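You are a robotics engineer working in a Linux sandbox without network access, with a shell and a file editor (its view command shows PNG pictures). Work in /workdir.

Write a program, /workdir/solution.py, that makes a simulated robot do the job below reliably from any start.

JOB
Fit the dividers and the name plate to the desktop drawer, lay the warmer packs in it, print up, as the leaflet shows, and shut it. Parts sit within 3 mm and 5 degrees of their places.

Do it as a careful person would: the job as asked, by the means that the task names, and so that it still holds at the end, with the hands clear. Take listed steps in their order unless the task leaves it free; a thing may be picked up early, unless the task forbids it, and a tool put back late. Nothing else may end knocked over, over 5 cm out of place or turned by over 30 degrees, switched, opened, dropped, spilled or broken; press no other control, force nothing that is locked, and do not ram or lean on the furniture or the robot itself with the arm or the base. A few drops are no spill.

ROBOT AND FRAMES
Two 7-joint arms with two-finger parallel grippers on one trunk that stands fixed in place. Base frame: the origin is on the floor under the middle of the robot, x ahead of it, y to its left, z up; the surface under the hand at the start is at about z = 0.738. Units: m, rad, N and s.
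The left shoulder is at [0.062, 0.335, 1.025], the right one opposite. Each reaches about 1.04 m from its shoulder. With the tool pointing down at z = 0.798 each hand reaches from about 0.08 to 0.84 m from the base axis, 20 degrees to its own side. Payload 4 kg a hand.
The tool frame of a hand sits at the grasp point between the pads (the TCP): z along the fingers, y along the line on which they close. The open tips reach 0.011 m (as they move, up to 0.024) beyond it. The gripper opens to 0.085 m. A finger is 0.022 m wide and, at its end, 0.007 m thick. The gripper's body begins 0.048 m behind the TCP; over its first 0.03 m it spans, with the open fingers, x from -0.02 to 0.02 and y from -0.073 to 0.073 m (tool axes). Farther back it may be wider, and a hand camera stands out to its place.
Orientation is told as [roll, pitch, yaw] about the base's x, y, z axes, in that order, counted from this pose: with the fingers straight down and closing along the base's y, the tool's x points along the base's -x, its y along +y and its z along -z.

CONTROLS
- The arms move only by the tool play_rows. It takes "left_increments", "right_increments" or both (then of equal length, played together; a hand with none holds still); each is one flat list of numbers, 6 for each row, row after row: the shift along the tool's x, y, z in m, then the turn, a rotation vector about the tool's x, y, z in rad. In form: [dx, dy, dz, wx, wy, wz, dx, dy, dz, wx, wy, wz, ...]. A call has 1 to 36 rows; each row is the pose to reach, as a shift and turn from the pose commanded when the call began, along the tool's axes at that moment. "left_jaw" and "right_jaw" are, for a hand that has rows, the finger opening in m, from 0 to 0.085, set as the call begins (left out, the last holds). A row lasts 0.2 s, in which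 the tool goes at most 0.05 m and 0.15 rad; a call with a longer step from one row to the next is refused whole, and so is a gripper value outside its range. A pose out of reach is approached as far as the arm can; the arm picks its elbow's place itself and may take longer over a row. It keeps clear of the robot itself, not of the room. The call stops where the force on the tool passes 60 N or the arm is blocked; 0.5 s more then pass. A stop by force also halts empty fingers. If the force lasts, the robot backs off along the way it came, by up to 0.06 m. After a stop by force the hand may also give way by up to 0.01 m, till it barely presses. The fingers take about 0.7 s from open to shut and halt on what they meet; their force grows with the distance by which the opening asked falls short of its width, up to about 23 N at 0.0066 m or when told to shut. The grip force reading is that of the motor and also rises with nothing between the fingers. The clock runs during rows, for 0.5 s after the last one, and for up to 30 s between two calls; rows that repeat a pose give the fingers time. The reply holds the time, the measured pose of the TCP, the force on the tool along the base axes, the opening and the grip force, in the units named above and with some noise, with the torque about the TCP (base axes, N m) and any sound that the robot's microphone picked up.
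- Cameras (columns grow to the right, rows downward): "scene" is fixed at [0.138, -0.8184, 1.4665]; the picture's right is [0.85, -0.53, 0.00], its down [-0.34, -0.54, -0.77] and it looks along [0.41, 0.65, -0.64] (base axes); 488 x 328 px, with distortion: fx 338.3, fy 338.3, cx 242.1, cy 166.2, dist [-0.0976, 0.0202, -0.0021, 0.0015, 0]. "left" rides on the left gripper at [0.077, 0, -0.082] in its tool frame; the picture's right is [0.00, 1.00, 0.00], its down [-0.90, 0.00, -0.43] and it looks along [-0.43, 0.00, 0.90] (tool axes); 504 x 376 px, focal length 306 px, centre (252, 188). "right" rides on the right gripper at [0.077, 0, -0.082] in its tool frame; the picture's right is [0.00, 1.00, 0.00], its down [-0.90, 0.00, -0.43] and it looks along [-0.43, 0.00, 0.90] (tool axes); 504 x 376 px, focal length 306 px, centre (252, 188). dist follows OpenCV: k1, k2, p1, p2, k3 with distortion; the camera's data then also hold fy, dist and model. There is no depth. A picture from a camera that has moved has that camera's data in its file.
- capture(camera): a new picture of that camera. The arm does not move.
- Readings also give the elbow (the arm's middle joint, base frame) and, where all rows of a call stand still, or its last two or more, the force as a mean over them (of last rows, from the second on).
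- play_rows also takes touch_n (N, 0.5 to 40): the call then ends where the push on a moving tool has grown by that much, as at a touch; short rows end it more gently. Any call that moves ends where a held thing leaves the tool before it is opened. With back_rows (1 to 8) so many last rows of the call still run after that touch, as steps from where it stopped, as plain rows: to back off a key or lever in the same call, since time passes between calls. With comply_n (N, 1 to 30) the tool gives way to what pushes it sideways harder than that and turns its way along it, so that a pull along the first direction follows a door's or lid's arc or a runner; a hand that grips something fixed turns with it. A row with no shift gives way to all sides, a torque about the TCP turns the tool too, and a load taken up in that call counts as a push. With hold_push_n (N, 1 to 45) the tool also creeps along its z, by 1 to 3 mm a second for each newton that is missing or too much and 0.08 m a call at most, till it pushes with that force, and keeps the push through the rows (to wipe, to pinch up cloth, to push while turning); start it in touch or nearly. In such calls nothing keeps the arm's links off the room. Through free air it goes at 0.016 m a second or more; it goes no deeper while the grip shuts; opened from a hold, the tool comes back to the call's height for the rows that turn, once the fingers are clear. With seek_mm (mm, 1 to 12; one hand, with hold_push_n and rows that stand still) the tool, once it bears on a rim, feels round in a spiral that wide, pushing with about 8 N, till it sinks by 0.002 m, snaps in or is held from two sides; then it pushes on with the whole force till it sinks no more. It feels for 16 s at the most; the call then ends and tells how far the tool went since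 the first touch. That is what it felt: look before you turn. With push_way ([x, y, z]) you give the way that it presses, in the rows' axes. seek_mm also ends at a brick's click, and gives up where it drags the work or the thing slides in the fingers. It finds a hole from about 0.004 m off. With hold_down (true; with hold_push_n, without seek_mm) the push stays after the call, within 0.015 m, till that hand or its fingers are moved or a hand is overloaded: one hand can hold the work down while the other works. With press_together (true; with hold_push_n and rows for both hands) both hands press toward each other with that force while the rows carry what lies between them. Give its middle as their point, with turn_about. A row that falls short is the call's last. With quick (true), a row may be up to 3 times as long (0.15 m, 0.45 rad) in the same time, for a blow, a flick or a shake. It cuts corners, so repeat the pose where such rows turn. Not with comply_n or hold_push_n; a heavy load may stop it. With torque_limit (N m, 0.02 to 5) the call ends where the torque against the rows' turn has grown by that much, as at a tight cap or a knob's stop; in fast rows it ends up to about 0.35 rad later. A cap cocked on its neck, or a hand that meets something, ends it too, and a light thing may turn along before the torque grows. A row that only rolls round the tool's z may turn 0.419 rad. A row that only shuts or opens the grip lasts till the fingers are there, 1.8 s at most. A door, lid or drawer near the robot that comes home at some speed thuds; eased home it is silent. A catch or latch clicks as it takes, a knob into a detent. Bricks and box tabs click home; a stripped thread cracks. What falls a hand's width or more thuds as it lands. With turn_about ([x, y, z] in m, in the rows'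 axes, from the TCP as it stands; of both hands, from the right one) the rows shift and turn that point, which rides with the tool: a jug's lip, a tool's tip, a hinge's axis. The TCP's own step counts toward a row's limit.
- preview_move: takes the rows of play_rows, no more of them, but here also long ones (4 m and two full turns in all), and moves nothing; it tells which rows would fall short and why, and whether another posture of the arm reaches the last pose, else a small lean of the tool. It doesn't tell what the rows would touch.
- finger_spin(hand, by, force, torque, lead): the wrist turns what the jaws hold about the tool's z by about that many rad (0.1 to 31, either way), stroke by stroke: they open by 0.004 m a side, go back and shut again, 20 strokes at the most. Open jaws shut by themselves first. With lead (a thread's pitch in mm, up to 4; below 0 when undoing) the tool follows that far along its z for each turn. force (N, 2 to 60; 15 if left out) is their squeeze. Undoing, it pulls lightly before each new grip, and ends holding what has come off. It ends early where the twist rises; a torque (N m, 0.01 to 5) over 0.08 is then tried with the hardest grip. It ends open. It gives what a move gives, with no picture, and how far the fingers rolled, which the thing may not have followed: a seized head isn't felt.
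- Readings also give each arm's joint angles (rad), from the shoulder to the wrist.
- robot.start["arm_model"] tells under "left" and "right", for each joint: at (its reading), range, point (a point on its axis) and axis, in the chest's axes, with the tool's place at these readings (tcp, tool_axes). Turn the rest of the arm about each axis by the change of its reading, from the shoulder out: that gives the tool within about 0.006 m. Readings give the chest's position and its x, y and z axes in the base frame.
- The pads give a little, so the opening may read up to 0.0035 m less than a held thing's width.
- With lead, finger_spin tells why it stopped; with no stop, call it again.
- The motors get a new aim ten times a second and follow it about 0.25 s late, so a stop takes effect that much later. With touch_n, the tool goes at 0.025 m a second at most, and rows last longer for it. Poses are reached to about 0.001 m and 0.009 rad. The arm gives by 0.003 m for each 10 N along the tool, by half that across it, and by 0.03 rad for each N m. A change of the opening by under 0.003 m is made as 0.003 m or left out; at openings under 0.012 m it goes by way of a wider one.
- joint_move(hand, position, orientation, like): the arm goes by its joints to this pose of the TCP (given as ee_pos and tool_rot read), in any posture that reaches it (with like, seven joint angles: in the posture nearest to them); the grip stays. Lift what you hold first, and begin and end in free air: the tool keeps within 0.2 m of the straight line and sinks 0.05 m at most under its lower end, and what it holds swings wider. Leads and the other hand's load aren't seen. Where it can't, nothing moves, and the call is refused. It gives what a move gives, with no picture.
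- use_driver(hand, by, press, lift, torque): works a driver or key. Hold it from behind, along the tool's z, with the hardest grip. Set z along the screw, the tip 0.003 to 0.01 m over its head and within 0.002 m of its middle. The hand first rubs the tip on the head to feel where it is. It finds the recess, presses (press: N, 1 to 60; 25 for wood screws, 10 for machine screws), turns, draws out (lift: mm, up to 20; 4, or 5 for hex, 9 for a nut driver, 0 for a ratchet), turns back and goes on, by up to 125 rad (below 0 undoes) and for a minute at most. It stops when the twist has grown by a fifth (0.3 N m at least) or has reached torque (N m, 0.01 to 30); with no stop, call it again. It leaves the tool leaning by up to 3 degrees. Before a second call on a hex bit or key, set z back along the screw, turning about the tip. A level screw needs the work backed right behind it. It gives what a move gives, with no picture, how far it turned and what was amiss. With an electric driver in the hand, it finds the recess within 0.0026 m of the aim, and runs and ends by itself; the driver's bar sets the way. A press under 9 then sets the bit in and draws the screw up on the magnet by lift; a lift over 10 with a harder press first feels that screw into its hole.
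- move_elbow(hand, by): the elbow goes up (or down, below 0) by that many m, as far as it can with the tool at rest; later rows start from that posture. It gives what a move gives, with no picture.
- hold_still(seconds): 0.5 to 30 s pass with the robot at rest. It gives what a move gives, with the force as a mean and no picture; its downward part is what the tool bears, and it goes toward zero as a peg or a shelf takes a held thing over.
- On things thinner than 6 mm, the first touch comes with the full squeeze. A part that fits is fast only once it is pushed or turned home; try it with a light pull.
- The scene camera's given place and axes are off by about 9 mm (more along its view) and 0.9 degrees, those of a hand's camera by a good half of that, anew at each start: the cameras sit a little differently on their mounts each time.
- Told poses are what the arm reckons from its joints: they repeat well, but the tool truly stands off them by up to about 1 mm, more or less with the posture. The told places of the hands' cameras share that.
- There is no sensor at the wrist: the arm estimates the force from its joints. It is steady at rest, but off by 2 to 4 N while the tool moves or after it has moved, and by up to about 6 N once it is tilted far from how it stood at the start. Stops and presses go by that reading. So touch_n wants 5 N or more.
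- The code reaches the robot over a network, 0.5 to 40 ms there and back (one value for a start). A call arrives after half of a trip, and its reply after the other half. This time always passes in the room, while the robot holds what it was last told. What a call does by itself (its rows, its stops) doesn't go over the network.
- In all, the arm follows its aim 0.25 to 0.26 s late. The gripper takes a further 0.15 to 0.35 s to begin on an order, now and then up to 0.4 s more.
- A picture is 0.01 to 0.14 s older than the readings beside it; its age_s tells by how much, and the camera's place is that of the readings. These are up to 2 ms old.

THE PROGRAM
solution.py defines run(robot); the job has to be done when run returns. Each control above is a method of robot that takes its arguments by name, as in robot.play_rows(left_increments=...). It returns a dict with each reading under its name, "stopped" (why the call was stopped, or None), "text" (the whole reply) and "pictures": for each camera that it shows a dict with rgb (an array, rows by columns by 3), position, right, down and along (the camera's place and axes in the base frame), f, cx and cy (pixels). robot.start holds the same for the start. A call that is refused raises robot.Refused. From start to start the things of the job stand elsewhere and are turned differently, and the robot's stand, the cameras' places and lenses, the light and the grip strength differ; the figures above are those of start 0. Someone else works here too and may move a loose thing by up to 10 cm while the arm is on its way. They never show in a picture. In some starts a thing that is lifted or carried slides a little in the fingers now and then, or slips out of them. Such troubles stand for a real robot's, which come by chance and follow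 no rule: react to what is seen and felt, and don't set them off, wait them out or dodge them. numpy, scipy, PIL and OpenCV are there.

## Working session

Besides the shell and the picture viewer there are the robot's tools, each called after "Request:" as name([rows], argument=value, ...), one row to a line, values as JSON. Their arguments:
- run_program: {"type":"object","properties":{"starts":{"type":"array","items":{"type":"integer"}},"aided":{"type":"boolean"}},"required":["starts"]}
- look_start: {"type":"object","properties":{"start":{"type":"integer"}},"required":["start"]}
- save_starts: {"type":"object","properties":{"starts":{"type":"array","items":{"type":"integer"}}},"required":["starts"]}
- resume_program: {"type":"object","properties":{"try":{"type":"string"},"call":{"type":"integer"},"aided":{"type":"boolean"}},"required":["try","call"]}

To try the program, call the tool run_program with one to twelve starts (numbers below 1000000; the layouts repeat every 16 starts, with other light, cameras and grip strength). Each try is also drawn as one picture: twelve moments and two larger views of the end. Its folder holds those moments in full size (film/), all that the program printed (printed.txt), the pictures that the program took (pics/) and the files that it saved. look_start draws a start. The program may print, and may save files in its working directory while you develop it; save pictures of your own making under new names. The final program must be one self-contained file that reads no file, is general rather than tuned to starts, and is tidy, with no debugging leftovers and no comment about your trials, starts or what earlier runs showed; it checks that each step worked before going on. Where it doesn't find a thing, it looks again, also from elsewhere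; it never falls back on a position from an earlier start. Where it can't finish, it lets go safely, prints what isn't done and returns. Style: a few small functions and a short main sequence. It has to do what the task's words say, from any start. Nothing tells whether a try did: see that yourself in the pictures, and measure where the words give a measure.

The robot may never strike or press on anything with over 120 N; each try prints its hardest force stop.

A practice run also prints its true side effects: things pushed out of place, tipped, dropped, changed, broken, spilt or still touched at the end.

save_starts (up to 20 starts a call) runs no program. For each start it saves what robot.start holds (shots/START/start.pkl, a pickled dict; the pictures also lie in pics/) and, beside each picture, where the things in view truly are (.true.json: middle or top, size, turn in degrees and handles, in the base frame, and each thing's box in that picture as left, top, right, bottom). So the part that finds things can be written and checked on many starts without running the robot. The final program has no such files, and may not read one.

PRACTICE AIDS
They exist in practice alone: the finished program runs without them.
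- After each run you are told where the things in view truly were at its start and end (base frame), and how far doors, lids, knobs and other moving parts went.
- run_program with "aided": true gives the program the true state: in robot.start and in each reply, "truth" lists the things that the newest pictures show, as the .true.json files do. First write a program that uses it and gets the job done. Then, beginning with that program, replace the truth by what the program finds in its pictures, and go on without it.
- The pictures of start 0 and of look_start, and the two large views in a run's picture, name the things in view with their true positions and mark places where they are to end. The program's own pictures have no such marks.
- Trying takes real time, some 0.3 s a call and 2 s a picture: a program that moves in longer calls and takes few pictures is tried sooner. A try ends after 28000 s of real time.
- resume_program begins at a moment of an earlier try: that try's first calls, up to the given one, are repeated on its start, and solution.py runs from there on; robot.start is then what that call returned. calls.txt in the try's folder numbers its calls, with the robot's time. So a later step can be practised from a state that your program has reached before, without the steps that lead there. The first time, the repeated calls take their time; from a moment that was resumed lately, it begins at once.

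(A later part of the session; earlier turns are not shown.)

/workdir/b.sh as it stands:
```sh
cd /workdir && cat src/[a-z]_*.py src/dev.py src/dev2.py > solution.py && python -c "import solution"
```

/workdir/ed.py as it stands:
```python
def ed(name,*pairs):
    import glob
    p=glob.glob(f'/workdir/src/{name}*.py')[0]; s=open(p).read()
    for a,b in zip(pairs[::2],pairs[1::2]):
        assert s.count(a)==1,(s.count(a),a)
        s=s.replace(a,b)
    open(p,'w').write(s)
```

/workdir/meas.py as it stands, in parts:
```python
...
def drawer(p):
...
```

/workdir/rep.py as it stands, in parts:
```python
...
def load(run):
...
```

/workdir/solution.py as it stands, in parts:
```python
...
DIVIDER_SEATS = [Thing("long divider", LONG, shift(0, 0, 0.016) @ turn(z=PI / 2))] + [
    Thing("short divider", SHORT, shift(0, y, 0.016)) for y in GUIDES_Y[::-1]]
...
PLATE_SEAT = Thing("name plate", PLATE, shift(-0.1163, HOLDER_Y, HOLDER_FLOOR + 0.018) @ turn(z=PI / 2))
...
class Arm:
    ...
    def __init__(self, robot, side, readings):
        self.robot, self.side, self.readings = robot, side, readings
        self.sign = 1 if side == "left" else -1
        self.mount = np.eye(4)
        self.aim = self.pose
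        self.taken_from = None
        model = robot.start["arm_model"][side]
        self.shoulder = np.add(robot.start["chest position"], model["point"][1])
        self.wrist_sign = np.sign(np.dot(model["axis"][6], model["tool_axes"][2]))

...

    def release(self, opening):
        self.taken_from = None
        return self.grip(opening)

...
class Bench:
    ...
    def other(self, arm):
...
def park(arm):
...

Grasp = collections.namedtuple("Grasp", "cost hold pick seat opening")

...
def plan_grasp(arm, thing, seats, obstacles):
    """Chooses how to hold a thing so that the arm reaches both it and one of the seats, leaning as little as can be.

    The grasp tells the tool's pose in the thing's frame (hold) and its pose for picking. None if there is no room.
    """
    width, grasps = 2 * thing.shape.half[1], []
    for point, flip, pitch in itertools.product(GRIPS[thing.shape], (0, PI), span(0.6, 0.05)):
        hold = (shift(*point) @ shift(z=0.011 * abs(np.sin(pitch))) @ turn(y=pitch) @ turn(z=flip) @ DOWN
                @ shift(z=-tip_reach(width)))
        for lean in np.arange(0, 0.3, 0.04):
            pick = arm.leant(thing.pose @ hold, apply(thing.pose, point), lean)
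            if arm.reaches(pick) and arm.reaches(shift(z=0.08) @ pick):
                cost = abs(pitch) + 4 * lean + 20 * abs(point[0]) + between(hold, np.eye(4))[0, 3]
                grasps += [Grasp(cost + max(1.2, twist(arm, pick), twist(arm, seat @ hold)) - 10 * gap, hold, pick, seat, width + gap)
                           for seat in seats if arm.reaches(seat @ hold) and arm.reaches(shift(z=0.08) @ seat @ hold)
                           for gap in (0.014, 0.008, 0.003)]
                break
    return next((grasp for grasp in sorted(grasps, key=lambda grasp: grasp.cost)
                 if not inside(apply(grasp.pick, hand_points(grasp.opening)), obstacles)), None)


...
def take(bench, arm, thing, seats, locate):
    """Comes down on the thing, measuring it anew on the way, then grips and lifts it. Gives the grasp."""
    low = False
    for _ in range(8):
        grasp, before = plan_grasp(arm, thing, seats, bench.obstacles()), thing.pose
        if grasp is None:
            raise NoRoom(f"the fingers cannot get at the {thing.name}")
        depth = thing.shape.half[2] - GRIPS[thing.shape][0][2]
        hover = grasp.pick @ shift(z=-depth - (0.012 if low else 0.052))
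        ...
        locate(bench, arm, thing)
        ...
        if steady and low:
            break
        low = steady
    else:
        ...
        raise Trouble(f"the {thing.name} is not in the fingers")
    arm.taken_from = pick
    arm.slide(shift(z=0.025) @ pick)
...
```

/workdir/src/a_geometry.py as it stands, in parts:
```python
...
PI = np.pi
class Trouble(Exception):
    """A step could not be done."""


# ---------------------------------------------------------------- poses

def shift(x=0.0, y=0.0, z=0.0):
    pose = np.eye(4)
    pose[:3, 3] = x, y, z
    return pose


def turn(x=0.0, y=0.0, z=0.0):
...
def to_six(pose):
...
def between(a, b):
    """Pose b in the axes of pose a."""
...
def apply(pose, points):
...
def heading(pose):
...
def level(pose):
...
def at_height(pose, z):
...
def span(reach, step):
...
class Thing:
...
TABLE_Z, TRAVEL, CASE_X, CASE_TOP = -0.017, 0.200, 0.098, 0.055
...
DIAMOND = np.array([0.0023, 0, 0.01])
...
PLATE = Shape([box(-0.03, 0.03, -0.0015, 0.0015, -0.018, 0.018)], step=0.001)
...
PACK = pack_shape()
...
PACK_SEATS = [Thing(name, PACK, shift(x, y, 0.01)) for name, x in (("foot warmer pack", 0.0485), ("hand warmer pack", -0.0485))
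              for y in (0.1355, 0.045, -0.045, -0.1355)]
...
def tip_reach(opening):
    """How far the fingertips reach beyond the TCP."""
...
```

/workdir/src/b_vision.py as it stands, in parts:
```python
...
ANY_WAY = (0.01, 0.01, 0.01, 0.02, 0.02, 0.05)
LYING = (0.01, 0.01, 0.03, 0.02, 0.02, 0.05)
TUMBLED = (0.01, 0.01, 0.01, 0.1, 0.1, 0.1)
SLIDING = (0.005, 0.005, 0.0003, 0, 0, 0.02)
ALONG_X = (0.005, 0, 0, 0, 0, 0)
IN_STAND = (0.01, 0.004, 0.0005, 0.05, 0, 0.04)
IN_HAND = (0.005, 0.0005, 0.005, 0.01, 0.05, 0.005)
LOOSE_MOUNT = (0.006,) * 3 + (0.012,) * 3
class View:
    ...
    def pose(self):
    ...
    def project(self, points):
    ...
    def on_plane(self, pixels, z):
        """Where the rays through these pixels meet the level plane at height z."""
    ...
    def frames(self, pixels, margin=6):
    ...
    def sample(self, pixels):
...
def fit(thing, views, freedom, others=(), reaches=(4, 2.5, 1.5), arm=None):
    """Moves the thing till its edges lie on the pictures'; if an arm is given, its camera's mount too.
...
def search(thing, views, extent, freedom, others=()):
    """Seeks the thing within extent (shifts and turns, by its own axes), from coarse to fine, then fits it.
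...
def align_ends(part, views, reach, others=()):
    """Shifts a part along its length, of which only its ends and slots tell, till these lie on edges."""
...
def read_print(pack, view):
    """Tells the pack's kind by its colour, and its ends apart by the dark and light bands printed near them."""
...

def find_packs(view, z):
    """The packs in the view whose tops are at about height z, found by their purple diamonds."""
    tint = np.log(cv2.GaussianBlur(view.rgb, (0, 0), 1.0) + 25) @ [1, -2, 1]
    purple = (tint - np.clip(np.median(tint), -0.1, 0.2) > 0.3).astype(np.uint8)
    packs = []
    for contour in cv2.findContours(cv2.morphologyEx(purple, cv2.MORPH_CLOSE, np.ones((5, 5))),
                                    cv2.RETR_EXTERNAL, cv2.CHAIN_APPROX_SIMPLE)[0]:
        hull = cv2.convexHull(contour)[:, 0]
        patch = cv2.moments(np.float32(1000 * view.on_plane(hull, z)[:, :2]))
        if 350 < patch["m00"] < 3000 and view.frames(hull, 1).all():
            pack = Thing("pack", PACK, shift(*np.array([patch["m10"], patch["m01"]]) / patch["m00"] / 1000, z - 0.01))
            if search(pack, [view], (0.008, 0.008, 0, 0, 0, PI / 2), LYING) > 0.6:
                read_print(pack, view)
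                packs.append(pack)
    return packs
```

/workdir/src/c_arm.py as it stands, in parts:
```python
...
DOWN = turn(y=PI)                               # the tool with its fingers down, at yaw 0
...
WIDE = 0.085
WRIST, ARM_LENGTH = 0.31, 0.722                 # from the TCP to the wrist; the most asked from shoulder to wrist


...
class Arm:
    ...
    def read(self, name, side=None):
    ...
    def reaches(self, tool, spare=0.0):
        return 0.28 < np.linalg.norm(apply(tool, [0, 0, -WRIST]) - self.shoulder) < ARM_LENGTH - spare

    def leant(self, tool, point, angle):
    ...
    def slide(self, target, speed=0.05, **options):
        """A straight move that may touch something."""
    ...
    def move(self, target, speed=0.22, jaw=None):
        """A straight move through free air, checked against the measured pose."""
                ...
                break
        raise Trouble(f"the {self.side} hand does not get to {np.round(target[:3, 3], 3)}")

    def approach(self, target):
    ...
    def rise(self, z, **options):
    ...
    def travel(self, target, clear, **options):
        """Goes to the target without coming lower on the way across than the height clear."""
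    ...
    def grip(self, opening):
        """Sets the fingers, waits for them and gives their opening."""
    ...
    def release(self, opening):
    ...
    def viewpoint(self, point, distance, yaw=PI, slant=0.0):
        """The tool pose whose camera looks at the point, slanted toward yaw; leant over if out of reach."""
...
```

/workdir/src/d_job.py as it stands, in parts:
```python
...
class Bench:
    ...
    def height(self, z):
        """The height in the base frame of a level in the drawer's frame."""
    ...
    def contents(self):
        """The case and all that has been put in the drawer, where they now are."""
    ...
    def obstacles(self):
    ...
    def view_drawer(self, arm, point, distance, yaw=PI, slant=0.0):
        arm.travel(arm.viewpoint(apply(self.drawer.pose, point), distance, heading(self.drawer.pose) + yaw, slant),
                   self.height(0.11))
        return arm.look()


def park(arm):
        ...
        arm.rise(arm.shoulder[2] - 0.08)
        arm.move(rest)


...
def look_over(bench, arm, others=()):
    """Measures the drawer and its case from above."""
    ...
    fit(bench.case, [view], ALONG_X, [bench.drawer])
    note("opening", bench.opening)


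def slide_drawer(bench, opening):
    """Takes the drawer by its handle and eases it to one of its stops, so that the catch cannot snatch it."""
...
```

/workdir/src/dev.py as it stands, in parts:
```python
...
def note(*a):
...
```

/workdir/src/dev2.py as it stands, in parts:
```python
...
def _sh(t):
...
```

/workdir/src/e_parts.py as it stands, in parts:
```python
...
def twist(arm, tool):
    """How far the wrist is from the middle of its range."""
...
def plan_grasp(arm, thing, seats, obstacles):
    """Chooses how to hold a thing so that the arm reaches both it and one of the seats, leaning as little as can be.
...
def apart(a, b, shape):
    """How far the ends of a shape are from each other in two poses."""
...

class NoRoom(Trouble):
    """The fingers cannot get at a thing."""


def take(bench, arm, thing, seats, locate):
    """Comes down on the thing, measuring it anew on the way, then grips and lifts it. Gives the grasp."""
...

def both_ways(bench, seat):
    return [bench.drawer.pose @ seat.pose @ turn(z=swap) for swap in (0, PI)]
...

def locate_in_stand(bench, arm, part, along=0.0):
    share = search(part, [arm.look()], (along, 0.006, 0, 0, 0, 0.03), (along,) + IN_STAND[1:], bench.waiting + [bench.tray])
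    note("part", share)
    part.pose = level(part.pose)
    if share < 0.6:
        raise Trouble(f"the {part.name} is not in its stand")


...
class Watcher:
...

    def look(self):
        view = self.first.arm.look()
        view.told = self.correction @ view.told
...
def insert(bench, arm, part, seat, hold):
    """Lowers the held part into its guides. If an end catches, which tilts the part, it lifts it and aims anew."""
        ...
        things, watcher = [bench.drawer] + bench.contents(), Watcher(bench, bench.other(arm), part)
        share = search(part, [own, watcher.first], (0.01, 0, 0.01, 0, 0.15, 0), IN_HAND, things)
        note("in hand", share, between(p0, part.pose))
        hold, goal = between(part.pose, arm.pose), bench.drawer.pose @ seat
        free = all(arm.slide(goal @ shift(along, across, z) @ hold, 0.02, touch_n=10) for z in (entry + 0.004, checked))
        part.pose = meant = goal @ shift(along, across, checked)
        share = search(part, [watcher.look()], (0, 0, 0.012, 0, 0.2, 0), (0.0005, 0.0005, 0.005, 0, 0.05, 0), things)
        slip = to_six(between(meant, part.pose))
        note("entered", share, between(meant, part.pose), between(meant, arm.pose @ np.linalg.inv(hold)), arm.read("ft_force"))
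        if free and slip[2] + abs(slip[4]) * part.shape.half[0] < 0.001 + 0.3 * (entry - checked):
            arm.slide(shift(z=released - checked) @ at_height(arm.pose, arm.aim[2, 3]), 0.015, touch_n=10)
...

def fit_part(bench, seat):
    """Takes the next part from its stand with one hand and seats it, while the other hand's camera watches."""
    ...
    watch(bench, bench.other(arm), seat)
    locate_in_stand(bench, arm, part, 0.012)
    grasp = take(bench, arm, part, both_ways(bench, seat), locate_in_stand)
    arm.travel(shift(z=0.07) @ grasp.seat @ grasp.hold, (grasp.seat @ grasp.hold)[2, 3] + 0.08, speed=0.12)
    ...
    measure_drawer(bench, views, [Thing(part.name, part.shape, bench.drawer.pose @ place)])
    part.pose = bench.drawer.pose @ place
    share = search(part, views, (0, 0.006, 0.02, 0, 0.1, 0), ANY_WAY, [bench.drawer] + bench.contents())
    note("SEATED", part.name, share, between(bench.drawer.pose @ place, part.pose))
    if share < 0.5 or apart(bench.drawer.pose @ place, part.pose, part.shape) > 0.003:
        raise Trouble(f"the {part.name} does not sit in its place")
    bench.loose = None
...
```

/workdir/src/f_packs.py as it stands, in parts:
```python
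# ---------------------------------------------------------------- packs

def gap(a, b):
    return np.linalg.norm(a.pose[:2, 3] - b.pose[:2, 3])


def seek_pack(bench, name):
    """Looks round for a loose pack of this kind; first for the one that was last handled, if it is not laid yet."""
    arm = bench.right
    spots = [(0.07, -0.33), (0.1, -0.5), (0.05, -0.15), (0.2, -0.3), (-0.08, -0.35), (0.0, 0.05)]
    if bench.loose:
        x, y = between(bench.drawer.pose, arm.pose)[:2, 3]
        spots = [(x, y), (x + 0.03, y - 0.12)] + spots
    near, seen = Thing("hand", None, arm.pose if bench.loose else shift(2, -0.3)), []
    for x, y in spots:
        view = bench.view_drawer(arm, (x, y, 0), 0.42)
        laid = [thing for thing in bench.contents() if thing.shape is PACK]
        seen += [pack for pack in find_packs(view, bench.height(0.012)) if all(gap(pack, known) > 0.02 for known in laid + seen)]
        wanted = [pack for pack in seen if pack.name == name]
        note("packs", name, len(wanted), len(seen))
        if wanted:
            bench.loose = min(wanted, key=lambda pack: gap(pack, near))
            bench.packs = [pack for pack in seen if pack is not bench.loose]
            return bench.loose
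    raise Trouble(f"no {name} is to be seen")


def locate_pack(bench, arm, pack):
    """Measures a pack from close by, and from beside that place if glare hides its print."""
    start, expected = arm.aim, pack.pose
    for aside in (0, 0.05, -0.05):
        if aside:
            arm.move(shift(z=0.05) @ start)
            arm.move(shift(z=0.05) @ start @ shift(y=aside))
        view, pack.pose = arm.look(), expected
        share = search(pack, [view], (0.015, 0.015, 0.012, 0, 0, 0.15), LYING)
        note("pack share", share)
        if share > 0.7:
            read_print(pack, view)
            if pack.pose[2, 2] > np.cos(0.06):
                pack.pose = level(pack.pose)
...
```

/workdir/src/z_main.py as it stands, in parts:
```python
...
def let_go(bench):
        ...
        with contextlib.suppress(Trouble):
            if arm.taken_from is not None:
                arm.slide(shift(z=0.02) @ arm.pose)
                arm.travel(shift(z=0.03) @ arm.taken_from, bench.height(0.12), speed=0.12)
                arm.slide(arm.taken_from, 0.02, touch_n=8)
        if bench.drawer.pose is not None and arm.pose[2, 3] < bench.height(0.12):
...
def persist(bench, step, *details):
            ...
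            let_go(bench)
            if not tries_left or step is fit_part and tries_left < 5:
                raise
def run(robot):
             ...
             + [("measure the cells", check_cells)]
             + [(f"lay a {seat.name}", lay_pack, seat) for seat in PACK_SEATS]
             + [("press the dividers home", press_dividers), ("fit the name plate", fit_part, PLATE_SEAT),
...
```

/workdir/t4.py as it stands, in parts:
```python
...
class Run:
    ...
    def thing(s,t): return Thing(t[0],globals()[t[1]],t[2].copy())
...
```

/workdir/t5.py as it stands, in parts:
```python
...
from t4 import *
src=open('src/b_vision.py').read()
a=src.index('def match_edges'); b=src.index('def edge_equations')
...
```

```bash
cd /workdir && cp -r src src_bak1 && cat > e1.py <<'E'
from ed import ed
import re
ed('b_','''def find_packs(view, z):''','''def diamonds(view, z):
    """How much each pixel looks like the middle of a pack's purple diamond that lies at about height z."""
    size = 0.01 * view.focal / (view.pose[2, 3] - z)
    tint = np.float32(np.log(view.rgb + 25) @ [1, -2, 1])
    return cv2.GaussianBlur(tint, (0, 0), size) - cv2.GaussianBlur(tint, (0, 0), 2 * size)


def find_packs(view, z):''',
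'''IN_HAND = (''','''IN_SEAT = (0.0005, 0.0005, 0.002, 0.02, 0.01, 0.002)
IN_HAND = (''')
p='src/b_vision.py'; s=open(p).read(); s=s[:s.index('def find_packs')]+'''def find_packs(view, z):
    """The packs in the view whose tops are at about height z."""
    likeness, packs = diamonds(view, z), []
    for row, column in np.argwhere((likeness == cv2.dilate(likeness, np.ones((41, 41)))) & (likeness > 0.06)):
        pack = Thing("pack", PACK, shift(*view.on_plane((column, row), z)[0]) @ shift(*-DIAMOND))
        if view.frames(np.array([column, row]), 16) and (
                search(pack, [view], (0.008, 0.008, 0, 0, 0, PI / 2), LYING) > 0.6 or likeness[row, column] > 0.1):
            read_print(pack, view)
            packs.append(pack)
    return packs


@functools.cache
def lettering():
    """The name on the plate, at four pixels to the millimetre."""
    sheet = np.zeros((48, 184), np.float32)
    for letter, left, right in zip("WARMERS", (4, 30, 55, 80, 111, 135, 161), (36, 55, 80, 111, 133, 160, 179)):
        glyph = cv2.putText(np.zeros((120, 140), np.uint8), letter, (10, 100), cv2.FONT_HERSHEY_TRIPLEX, 4, 255, 7)
        x, y, w, h = cv2.boundingRect(glyph)
        sheet[12:36, left:right] -= cv2.resize(glyph[y:y + h, x:x + w], (right - left, 24), interpolation=cv2.INTER_AREA)
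    return cv2.GaussianBlur(sheet, (0, 0), 2)


def read_name(view, pose):
    """How well (up to 1) the name shows, upright and within 2 mm of where it would be on a plate in this pose."""
    side = np.sign(between(pose, view.pose)[1, 3])
    z, x = np.meshgrid(-span(0.008, 0.00025), -side * span(0.025, 0.00025), indexing="ij")
    face = view.sample(view.project(apply(pose, np.stack([x, np.full_like(x, side * PLATE.half[1]), z], -1))))
    return float(cv2.matchTemplate(face[:, :, 1].copy(), lettering(), cv2.TM_CCOEFF_NORMED).max())


'''
open(p,'w').write(s)

ed('a_','''    """A step could not be done."""
''','''    """A step could not be done."""


class OutOfReach(Trouble):
    """A hand stopped short of its aim without having met anything."""


class NoRoom(Trouble):
    """The fingers cannot get at a thing."""
''')
ed('e_','''class NoRoom(Trouble):
    """The fingers cannot get at a thing."""


''','')
ed('c_','''        return 0.28 < np.linalg.norm(apply(tool, [0, 0, -WRIST]) - self.shoulder) < ARM_LENGTH - spare
''','''        """Whether the arm gets there without its elbow passing over the shoulder, which would wind it up."""
        wrist = apply(tool, [0, 0, -WRIST]) - self.shoulder
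        return 0.28 < np.linalg.norm(wrist) < ARM_LENGTH - spare and np.linalg.norm(wrist - [0, 0, UPPER_ARM]) > 0.39
''','''WRIST, ARM_LENGTH = 0.31, 0.722                 # from the TCP to the wrist; the most asked from shoulder to wrist
''','''WRIST, UPPER_ARM = 0.31, 0.42                   # from the TCP to the wrist, and from the shoulder to the elbow
ARM_LENGTH = 0.722                              # the most that is asked from the shoulder to the wrist
''','''                break
        raise Trouble(f"the {self.side} hand does not get to''','''                raise Trouble(f"the {self.side} hand meets something")
        raise OutOfReach(f"the {self.side} hand does not get to''',
'''    def look(self):
''','''    def look_from(self, tool, clear):
        with contextlib.suppress(OutOfReach):
            self.travel(tool, clear)
        return self.look()

    def look(self):
''')
ed('d_','''        arm.travel(arm.viewpoint(apply(self.drawer.pose, point), distance, heading(self.drawer.pose) + yaw, slant),
                   self.height(0.11))
        return arm.look()
''','''        """A view of a point that is given in the drawer's frame."""
        tool = arm.viewpoint(apply(self.drawer.pose, point), distance, heading(self.drawer.pose) + yaw, slant)
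        return arm.look_from(tool, self.height(0.11))

    def look_round(self, arm, thing, distance):
        point = between(self.drawer.pose, thing.pose)[:3, 3] * [1, 1, 0] + [0, 0, 0.02]
        return [self.view_drawer(arm, point, distance, yaw, slant)
                for yaw, slant in ((0.6 * PI, 0.5), (1.4 * PI, 0.5), (PI, -0.1))]
''',
'''    note("opening", bench.opening)
''','''    note("opening", bench.opening)
    return view
''',
'''        arm.move(rest)
''','''        with contextlib.suppress(OutOfReach):
            arm.move(rest)
''')
ed('e_','''def locate_in_stand(bench, arm, part, along=0.0):
    share = search(part, [arm.look()], (along, 0.006, 0, 0, 0, 0.03), (along,) + IN_STAND[1:], bench.waiting + [bench.tray])
    note("part", share)
    part.pose = level(part.pose)
    if share < 0.6:
        raise Trouble(f"the {part.name} is not in its stand")
''','''def locate_in_stand(bench, arm, part):
    view = arm.look()
    share = search(part, [view], (0, 0.006, 0, 0, 0, 0.03), IN_STAND, bench.waiting + [bench.tray])
    note("part", share)
    part.pose = level(part.pose)
    if share < 0.6:
        raise Trouble(f"the {part.name} is not in its stand")
    return view
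''','''    locate_in_stand(bench, arm, part, 0.012)
''','''    align_ends(part, [locate_in_stand(bench, arm, part)], 0.012, bench.waiting + [bench.tray])
''','''        share = search(part, [own, watcher.first], (0.01, 0, 0.01, 0, 0.15, 0), IN_HAND, things)
''','''        search(part, [own, watcher.first], (0, 0, 0.01, 0, 0.15, 0), (0,) + IN_HAND[1:], things)
        align_ends(part, [own, watcher.first], 0.01, things)
        share = fit(part, [own, watcher.first], IN_HAND, things, [1.5])
''','''        hold, goal = between(part.pose, arm.pose), bench''','''        if share < 0.6:
            raise Trouble(f"the {part.name} is not to be seen in the fingers")
        hold, goal = between(part.pose, arm.pose), bench''',
'''meant = goal @ shift(along, across, checked)''','''meant = arm.pose @ np.linalg.inv(hold)''',
'''between(meant, arm.pose @ np.linalg.inv(hold)), arm''','''between(goal @ shift(along, across, checked), meant), arm''',
'''        if free and slip[2]''','''        if free and share > 0.6 and slip[2]''',
'''    part.pose = bench.drawer.pose @ place
    share = search(part, views, (0, 0.006, 0.02, 0, 0.1, 0), ANY_WAY, [bench.drawer] + bench.contents())
    note("SEATED", part.name, share, between(bench.drawer.pose @ place, part.pose))
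    if share < 0.5 or apart(bench.drawer.pose @ place, part.pose, part.shape) > 0.003:
''','''    if not is_seated(bench, part, bench.drawer.pose @ place, views[1]):
''','''def fit_part(bench, seat):''','''def is_seated(bench, part, goal, view):
    part.pose = goal
    if part.shape is PLATE:
        note("SEATED", part.name, read_name(view, goal))
        return read_name(view, goal) > 0.55
    share = fit(part, [view], IN_SEAT, [bench.drawer] + bench.contents(), (2.5, 1.5))
    note("SEATED", part.name, share, between(goal, part.pose))
    return share > 0.72 and apart(goal, part.pose, part.shape) < 0.003


def fit_part(bench, seat):''')
ed('b_','IN_STAND = (0.01, 0.004','IN_STAND = (0, 0.004')
open('src/f_packs.py','w').write('''# ---------------------------------------------------------------- packs

def gap(a, b):
    return np.linalg.norm(a[:2, 3] - b[:2, 3])


def stray_packs(bench, view):
    """The packs in the view that are not laid yet."""
    laid = [thing.pose for thing in bench.contents() if thing.shape is PACK]
    return [pack for pack in find_packs(view, bench.height(0.012))
            if all(gap(pack.pose, pose) > 0.008 or pack.pose[2, 3] > pose[2, 3] + 0.012 for pose in laid)]


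def study_pack(bench, arm, pack):
    """Measures a pack that may lie any way, from several sides."""
    views = bench.look_round(arm, pack, 0.26)
    spots = np.stack(np.meshgrid(span(0.04, 0.003), span(0.04, 0.003), span(0.045, 0.003) + 0.04), -1)
    spots = apply(at_height(level(pack.pose), bench.height(0)), spots.reshape(len(spots), -1, 3))
    likeness = sum(cv2.remap(diamonds(view, bench.height(0.02)), np.float32(view.project(spots)), None, cv2.INTER_LINEAR)
                   for view in views)
    pack.pose = shift(*spots.reshape(-1, 3)[likeness.argmax()]) @ shift(z=-DIAMOND[2])
    share = search(pack, views, (0.005, 0.005, 0.003, 0.6, 0.6, PI / 2), TUMBLED)
    note("studied", share, between(bench.drawer.pose, pack.pose))
    if share < 0.5:
        raise Trouble(f"the {pack.name} is not where it was")
    read_print(pack, max(views, key=lambda view: fit(pack, [view], np.zeros(6), (), [1.5])))


def seek_pack(bench, name, seats):
    """Looks round for a loose pack of this kind; after a mishap, first for the one that was being handled."""
    arm, lost = bench.right, bench.loose
    spots = [(0.07, -0.33), (0.1, -0.5), (0.05, -0.15), (0.25, -0.35), (-0.08, -0.35), (0.0, 0.05)]
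    if lost:
        spots.insert(0, between(bench.drawer.pose, lost.pose)[:2, 3])
    for x, y in spots:
        seen = stray_packs(bench, bench.view_drawer(arm, (x, y, 0), 0.42))
        wanted = sorted((pack for pack in seen if pack.name == name),
                        key=lambda pack: gap(pack.pose, lost.pose if lost else shift(2, -0.3)))
        note("packs", name, len(wanted), len(seen))
        for pack in wanted:
            bench.loose, bench.packs = pack, [other for other in seen if other is not pack]
            if lost:
                study_pack(bench, arm, pack)
            if lost or pack is wanted[-1] or plan_grasp(arm, pack, seats, bench.obstacles()):
                return pack
    raise Trouble(f"no {name} is to be seen")


def locate_pack(bench, arm, pack):
    """Measures a pack from close by, or from farther off if glare hides its print or it has been moved."""
    start, expected, view = arm.aim, pack.pose, arm.look()
    share = search(pack, [view], (0.015, 0.015, 0.012, 0, 0, 0.15), LYING)
    note("pack share", share)
    if share > 0.7:
        read_print(pack, view)
    else:
        pack.pose, opening = expected, arm.read("opening")
        arm.rise(bench.height(0.11))
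        arm.grip(WIDE)
        study_pack(bench, arm, pack)
        arm.travel(start, bench.height(0.11), jaw=opening)
    if pack.pose[2, 2] > np.cos(0.06):
        pack.pose = level(pack.pose)


def carry_pack(bench, arm, pack, seat):
    grasp = take(bench, arm, pack, both_ways(bench, seat), locate_pack)
    arm.travel(shift(z=0.062) @ grasp.seat @ grasp.hold, (grasp.seat @ grasp.hold)[2, 3] + 0.07, speed=0.15)
    pack.pose = p0 = arm.pose @ np.linalg.inv(grasp.hold)
    share = search(pack, [arm.look()], (0.015, 0.002, 0.012, 0.2, 0.4, 0), (0.005, 0.001, 0.005, 0.03, 0.05, 0.005))
    note("pack in hand", share, between(p0, pack.pose))
    if share < 0.7:
        raise Trouble(f"the {pack.name} is not to be seen in the fingers")
    hold = between(pack.pose @ turn(x=-to_six(between(p0, pack.pose))[3]), arm.pose)
    tool = grasp.seat @ hold
    arm.move(shift(z=0.058) @ tool, 0.05)
    arm.slide(tool, 0.025, touch_n=8)
    note("pack down", between(tool, arm.pose), arm.read("ft_force"))
    if arm.pose[2, 3] > tool[2, 3] + 0.012:
        raise Trouble(f"the {pack.name} does not go into its cell")
    note("open", arm.release(0.058), arm.read("ft_force"))
    arm.slide(shift(z=0.018) @ arm.aim, 0.03)
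    arm.grip(0.052)
    arm.slide(shift(z=0.05) @ arm.aim, 0.08)


def miss_in_cell(bench, seat, view):
    """How far the pack on the floor of a cell lies from its place; None if the view does not tell."""
    place = bench.drawer.pose @ seat.pose
    pack = Thing("pack", PACK, place)
    share = search(pack, [view], (0.008, 0.016, 0, 0, 0, 0.15), SLIDING, [bench.drawer])
    read_print(pack, view)
    note("LAID", pack.name, share, between(place, pack.pose))
    if share > 0.7 and pack.name == seat.name:
        return max(gap(place, pack.pose), 0.035 * abs(between(place, pack.pose)[1, 0]))
    return None


def lay_pack(bench, name):
    arm, free = bench.right, [seat for seat in PACK_SEATS if seat.name == name and seat not in bench.fitted]
    if bench.loose:
        look_over(bench, arm)
    slide_drawer(bench, TRAVEL)
    pack = seek_pack(bench, name, both_ways(bench, free[0]))
    seat = min(free, key=lambda seat: min(gap(bench.drawer.pose @ seat.pose, pack.pose), 0.05))
    try:
        carry_pack(bench, arm, pack, seat)
        pack.pose = bench.drawer.pose @ seat.pose
    except NoRoom:
        drag_clear(bench, arm, pack)
    miss = miss_in_cell(bench, seat, look_over(bench, arm, [pack]))
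    if miss is None:
        miss = miss_in_cell(bench, seat, bench.view_drawer(arm, seat.pose[:3, 3], 0.25, slant=0.3))
    if miss is None or miss > 0.0024:
        raise Trouble(f"a {name} does not lie in its place")
    bench.loose = None
    bench.fitted.append(seat)


''')
ed('e_','''def both_ways(bench, seat):''','''def drag(bench, arm, thing, goal):
    """Slides a lying thing to the goal with the fingertips, which are spread along it and pressed on its top."""
    spread = min(thing.shape.half[0], 0.06)
    hold = min((turn(z=side) @ DOWN @ shift(z=-tip_reach(spread)) for side in (PI / 2, -PI / 2)),
               key=lambda hold: twist(arm, level(thing.pose) @ hold))
    start = level(thing.pose) @ hold
    arm.travel(shift(z=0.04) @ start, bench.height(0.11), jaw=spread)
    arm.slide(shift(z=-0.005) @ start, 0.015, touch_n=6)
    note("drag touch", between(start, arm.pose), between(start, arm.aim), arm.read("ft_force"))
    arm.slide(at_height(level(goal) @ hold, arm.aim[2, 3]), 0.015, hold_push_n=6)
    note("dragged", between(level(goal) @ hold, arm.pose), arm.read("ft_force"))
    arm.aim = at_height(arm.aim, arm.pose[2, 3])
    arm.slide(shift(z=0.04) @ arm.aim)
    thing.pose = goal


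def drag_clear(bench, arm, thing):
    cells = [pose for seat in PACK_SEATS for pose in both_ways(bench, seat)]
    drag(bench, arm, thing, min(cells, key=lambda pose: apart(pose, thing.pose, thing.shape)))


def both_ways(bench, seat):''')
ed('z_','lay_pack, seat) for','lay_pack, seat.name) for')
E
python e1.py && grep -n "hold_push\|commanded pose" runs/0[01]*/calls.txt | head -5
```

```text
(no output)
```

```bash
cd /workdir && cat >> src/dev2.py <<'E'

_SEATS = DIVIDER_SEATS + PACK_SEATS + [PLATE_SEAT]
def _enc(x):
    if isinstance(x, Thing):
        return ('seat', _SEATS.index(x)) if x in _SEATS else ('thing', x.name, _sh(x)[1], _enc(x.pose))
    if isinstance(x, np.ndarray): return ('np', x.tolist())
    if isinstance(x, list): return [_enc(v) for v in x]
    if isinstance(x, (Arm, Bench)): return {k: _enc(v) for k, v in vars(x).items() if k not in ('robot', 'readings')}
    return x.item() if isinstance(x, np.generic) else x
def _dec(x, old=None):
    if isinstance(x, list): return [_dec(v) for v in x]
    if isinstance(x, dict):
        for k, v in x.items(): setattr(old, k, _dec(v, getattr(old, k, None)))
        return old
    if isinstance(x, tuple): return _SEATS[x[1]] if x[0] == 'seat' else np.array(x[1]) if x[0] == 'np' else Thing(x[1], globals()[x[2]], _dec(x[3]))
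    return x
_STEP = [0]; _RESUME = None; _nest = [0]
def _snap(bench, kind):
    rd = {k: v for k, v in bench.left.readings.items() if k not in ('pictures', 'truth', 'text')}
    open('snaps.txt', 'a').write(repr((len(_REC.log) - 1, kind, _STEP[0], _enc(bench), {k: np.asarray(v).tolist() for k, v in rd.items()})) + '\n')
_persist, _let_go = persist, let_go
def let_go(bench):
    _snap(bench, 'let_go'); _let_go(bench)
def persist(bench, step, *d):
    _STEP[0] += not _nest[0]
    if _RESUME and _STEP[0] < _RESUME[2]: return
    if _RESUME and _STEP[0] >= _RESUME[2] + _RESUME[5]: return
    if _RESUME and _STEP[0] == _RESUME[2] and not _nest[0]:
        _dec(_RESUME[3], bench)
        for a in (bench.left, bench.right): note('calibrated', a.side, 1, a.mount, bench.drawer.pose)
        if _RESUME[1] == 'let_go': let_go(bench)
    def w(bench, *d):
        _snap(bench, 'step'); return step(bench, *d)
    w.__name__ = step.__name__; _nest[0] += 1
    try: return _persist(bench, w, *d)
    finally: _nest[0] -= 1
_run4 = run
def run(robot):
    if _RESUME:
        for k, v in _RESUME[4].items(): robot.start.setdefault(k, v)
    _run4(robot)
E
cat > rs.py <<'E'
import sys,subprocess,os
# rs.py RUN CALL [nsteps] [experiment]
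S=[eval(l) for l in open(f'runs/{sys.argv[1]}/snaps.txt')]
if len(sys.argv)<3: print([s[:3] for s in S]); sys.exit()
s=[s for s in S if s[0]==int(sys.argv[2])][0]
os.system('cat src/[a-z]_*.py %s src/dev.py src/dev2.py > solution.py'%' '.join(sys.argv[4:]))
open('solution.py','a').write('\n_RESUME = %r\n'%(s+(int(sys.argv[3]) if len(sys.argv)>3 else 1,),))
E
python - <<'E'
from ed import ed
s=open('src/z_main.py').read(); s=s[:s.index("        if bench.loose:\n            p = ")]+'''        if bench.loose:
            arm = bench.left if steps[0][1] is fit_part else bench.right
            park(bench.other(arm))
            arm.grip(WIDE)
            bench.look_round(arm, bench.loose, 0.36)
'''
open('src/z_main.py','w').write(s)
ed('z_','if not tries_left or step is fit_part and tries_left < 5:','if not tries_left or step.__name__ == "fit_part" and tries_left < 5:')
ed('c_','''                    self.taken_from = None
                    raise Trouble("it slipped''','''                    self.forget_load()
                    raise Trouble("it slipped''','''    def release(self, opening):
        self.taken_from = None
''','''    def forget_load(self):
        """Notes where the held thing was when it left the fingers."""
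        if self.load:
            self.load.thing.pose, self.load = self.pose @ np.linalg.inv(self.load.hold), None

    def release(self, opening):
        self.forget_load()
''','''        self.taken_from = None
        model''','''        self.load = None
        model''')
ed('e_','''"cost hold pick seat opening"''','''"cost thing hold pick seat opening"''','- 10 * gap, hold, pick','- 10 * gap, thing, hold, pick','arm.taken_from = pick','arm.load = grasp._replace(pick=pick)')
ed('z_','if arm.taken_from is not None:','if arm.load:','shift(z=0.03) @ arm.taken_from','shift(z=0.03) @ arm.load.pick','arm.slide(arm.taken_from','arm.slide(arm.load.pick')
E
sh b.sh; python -c "import solution"
```

```text
(no output)
```

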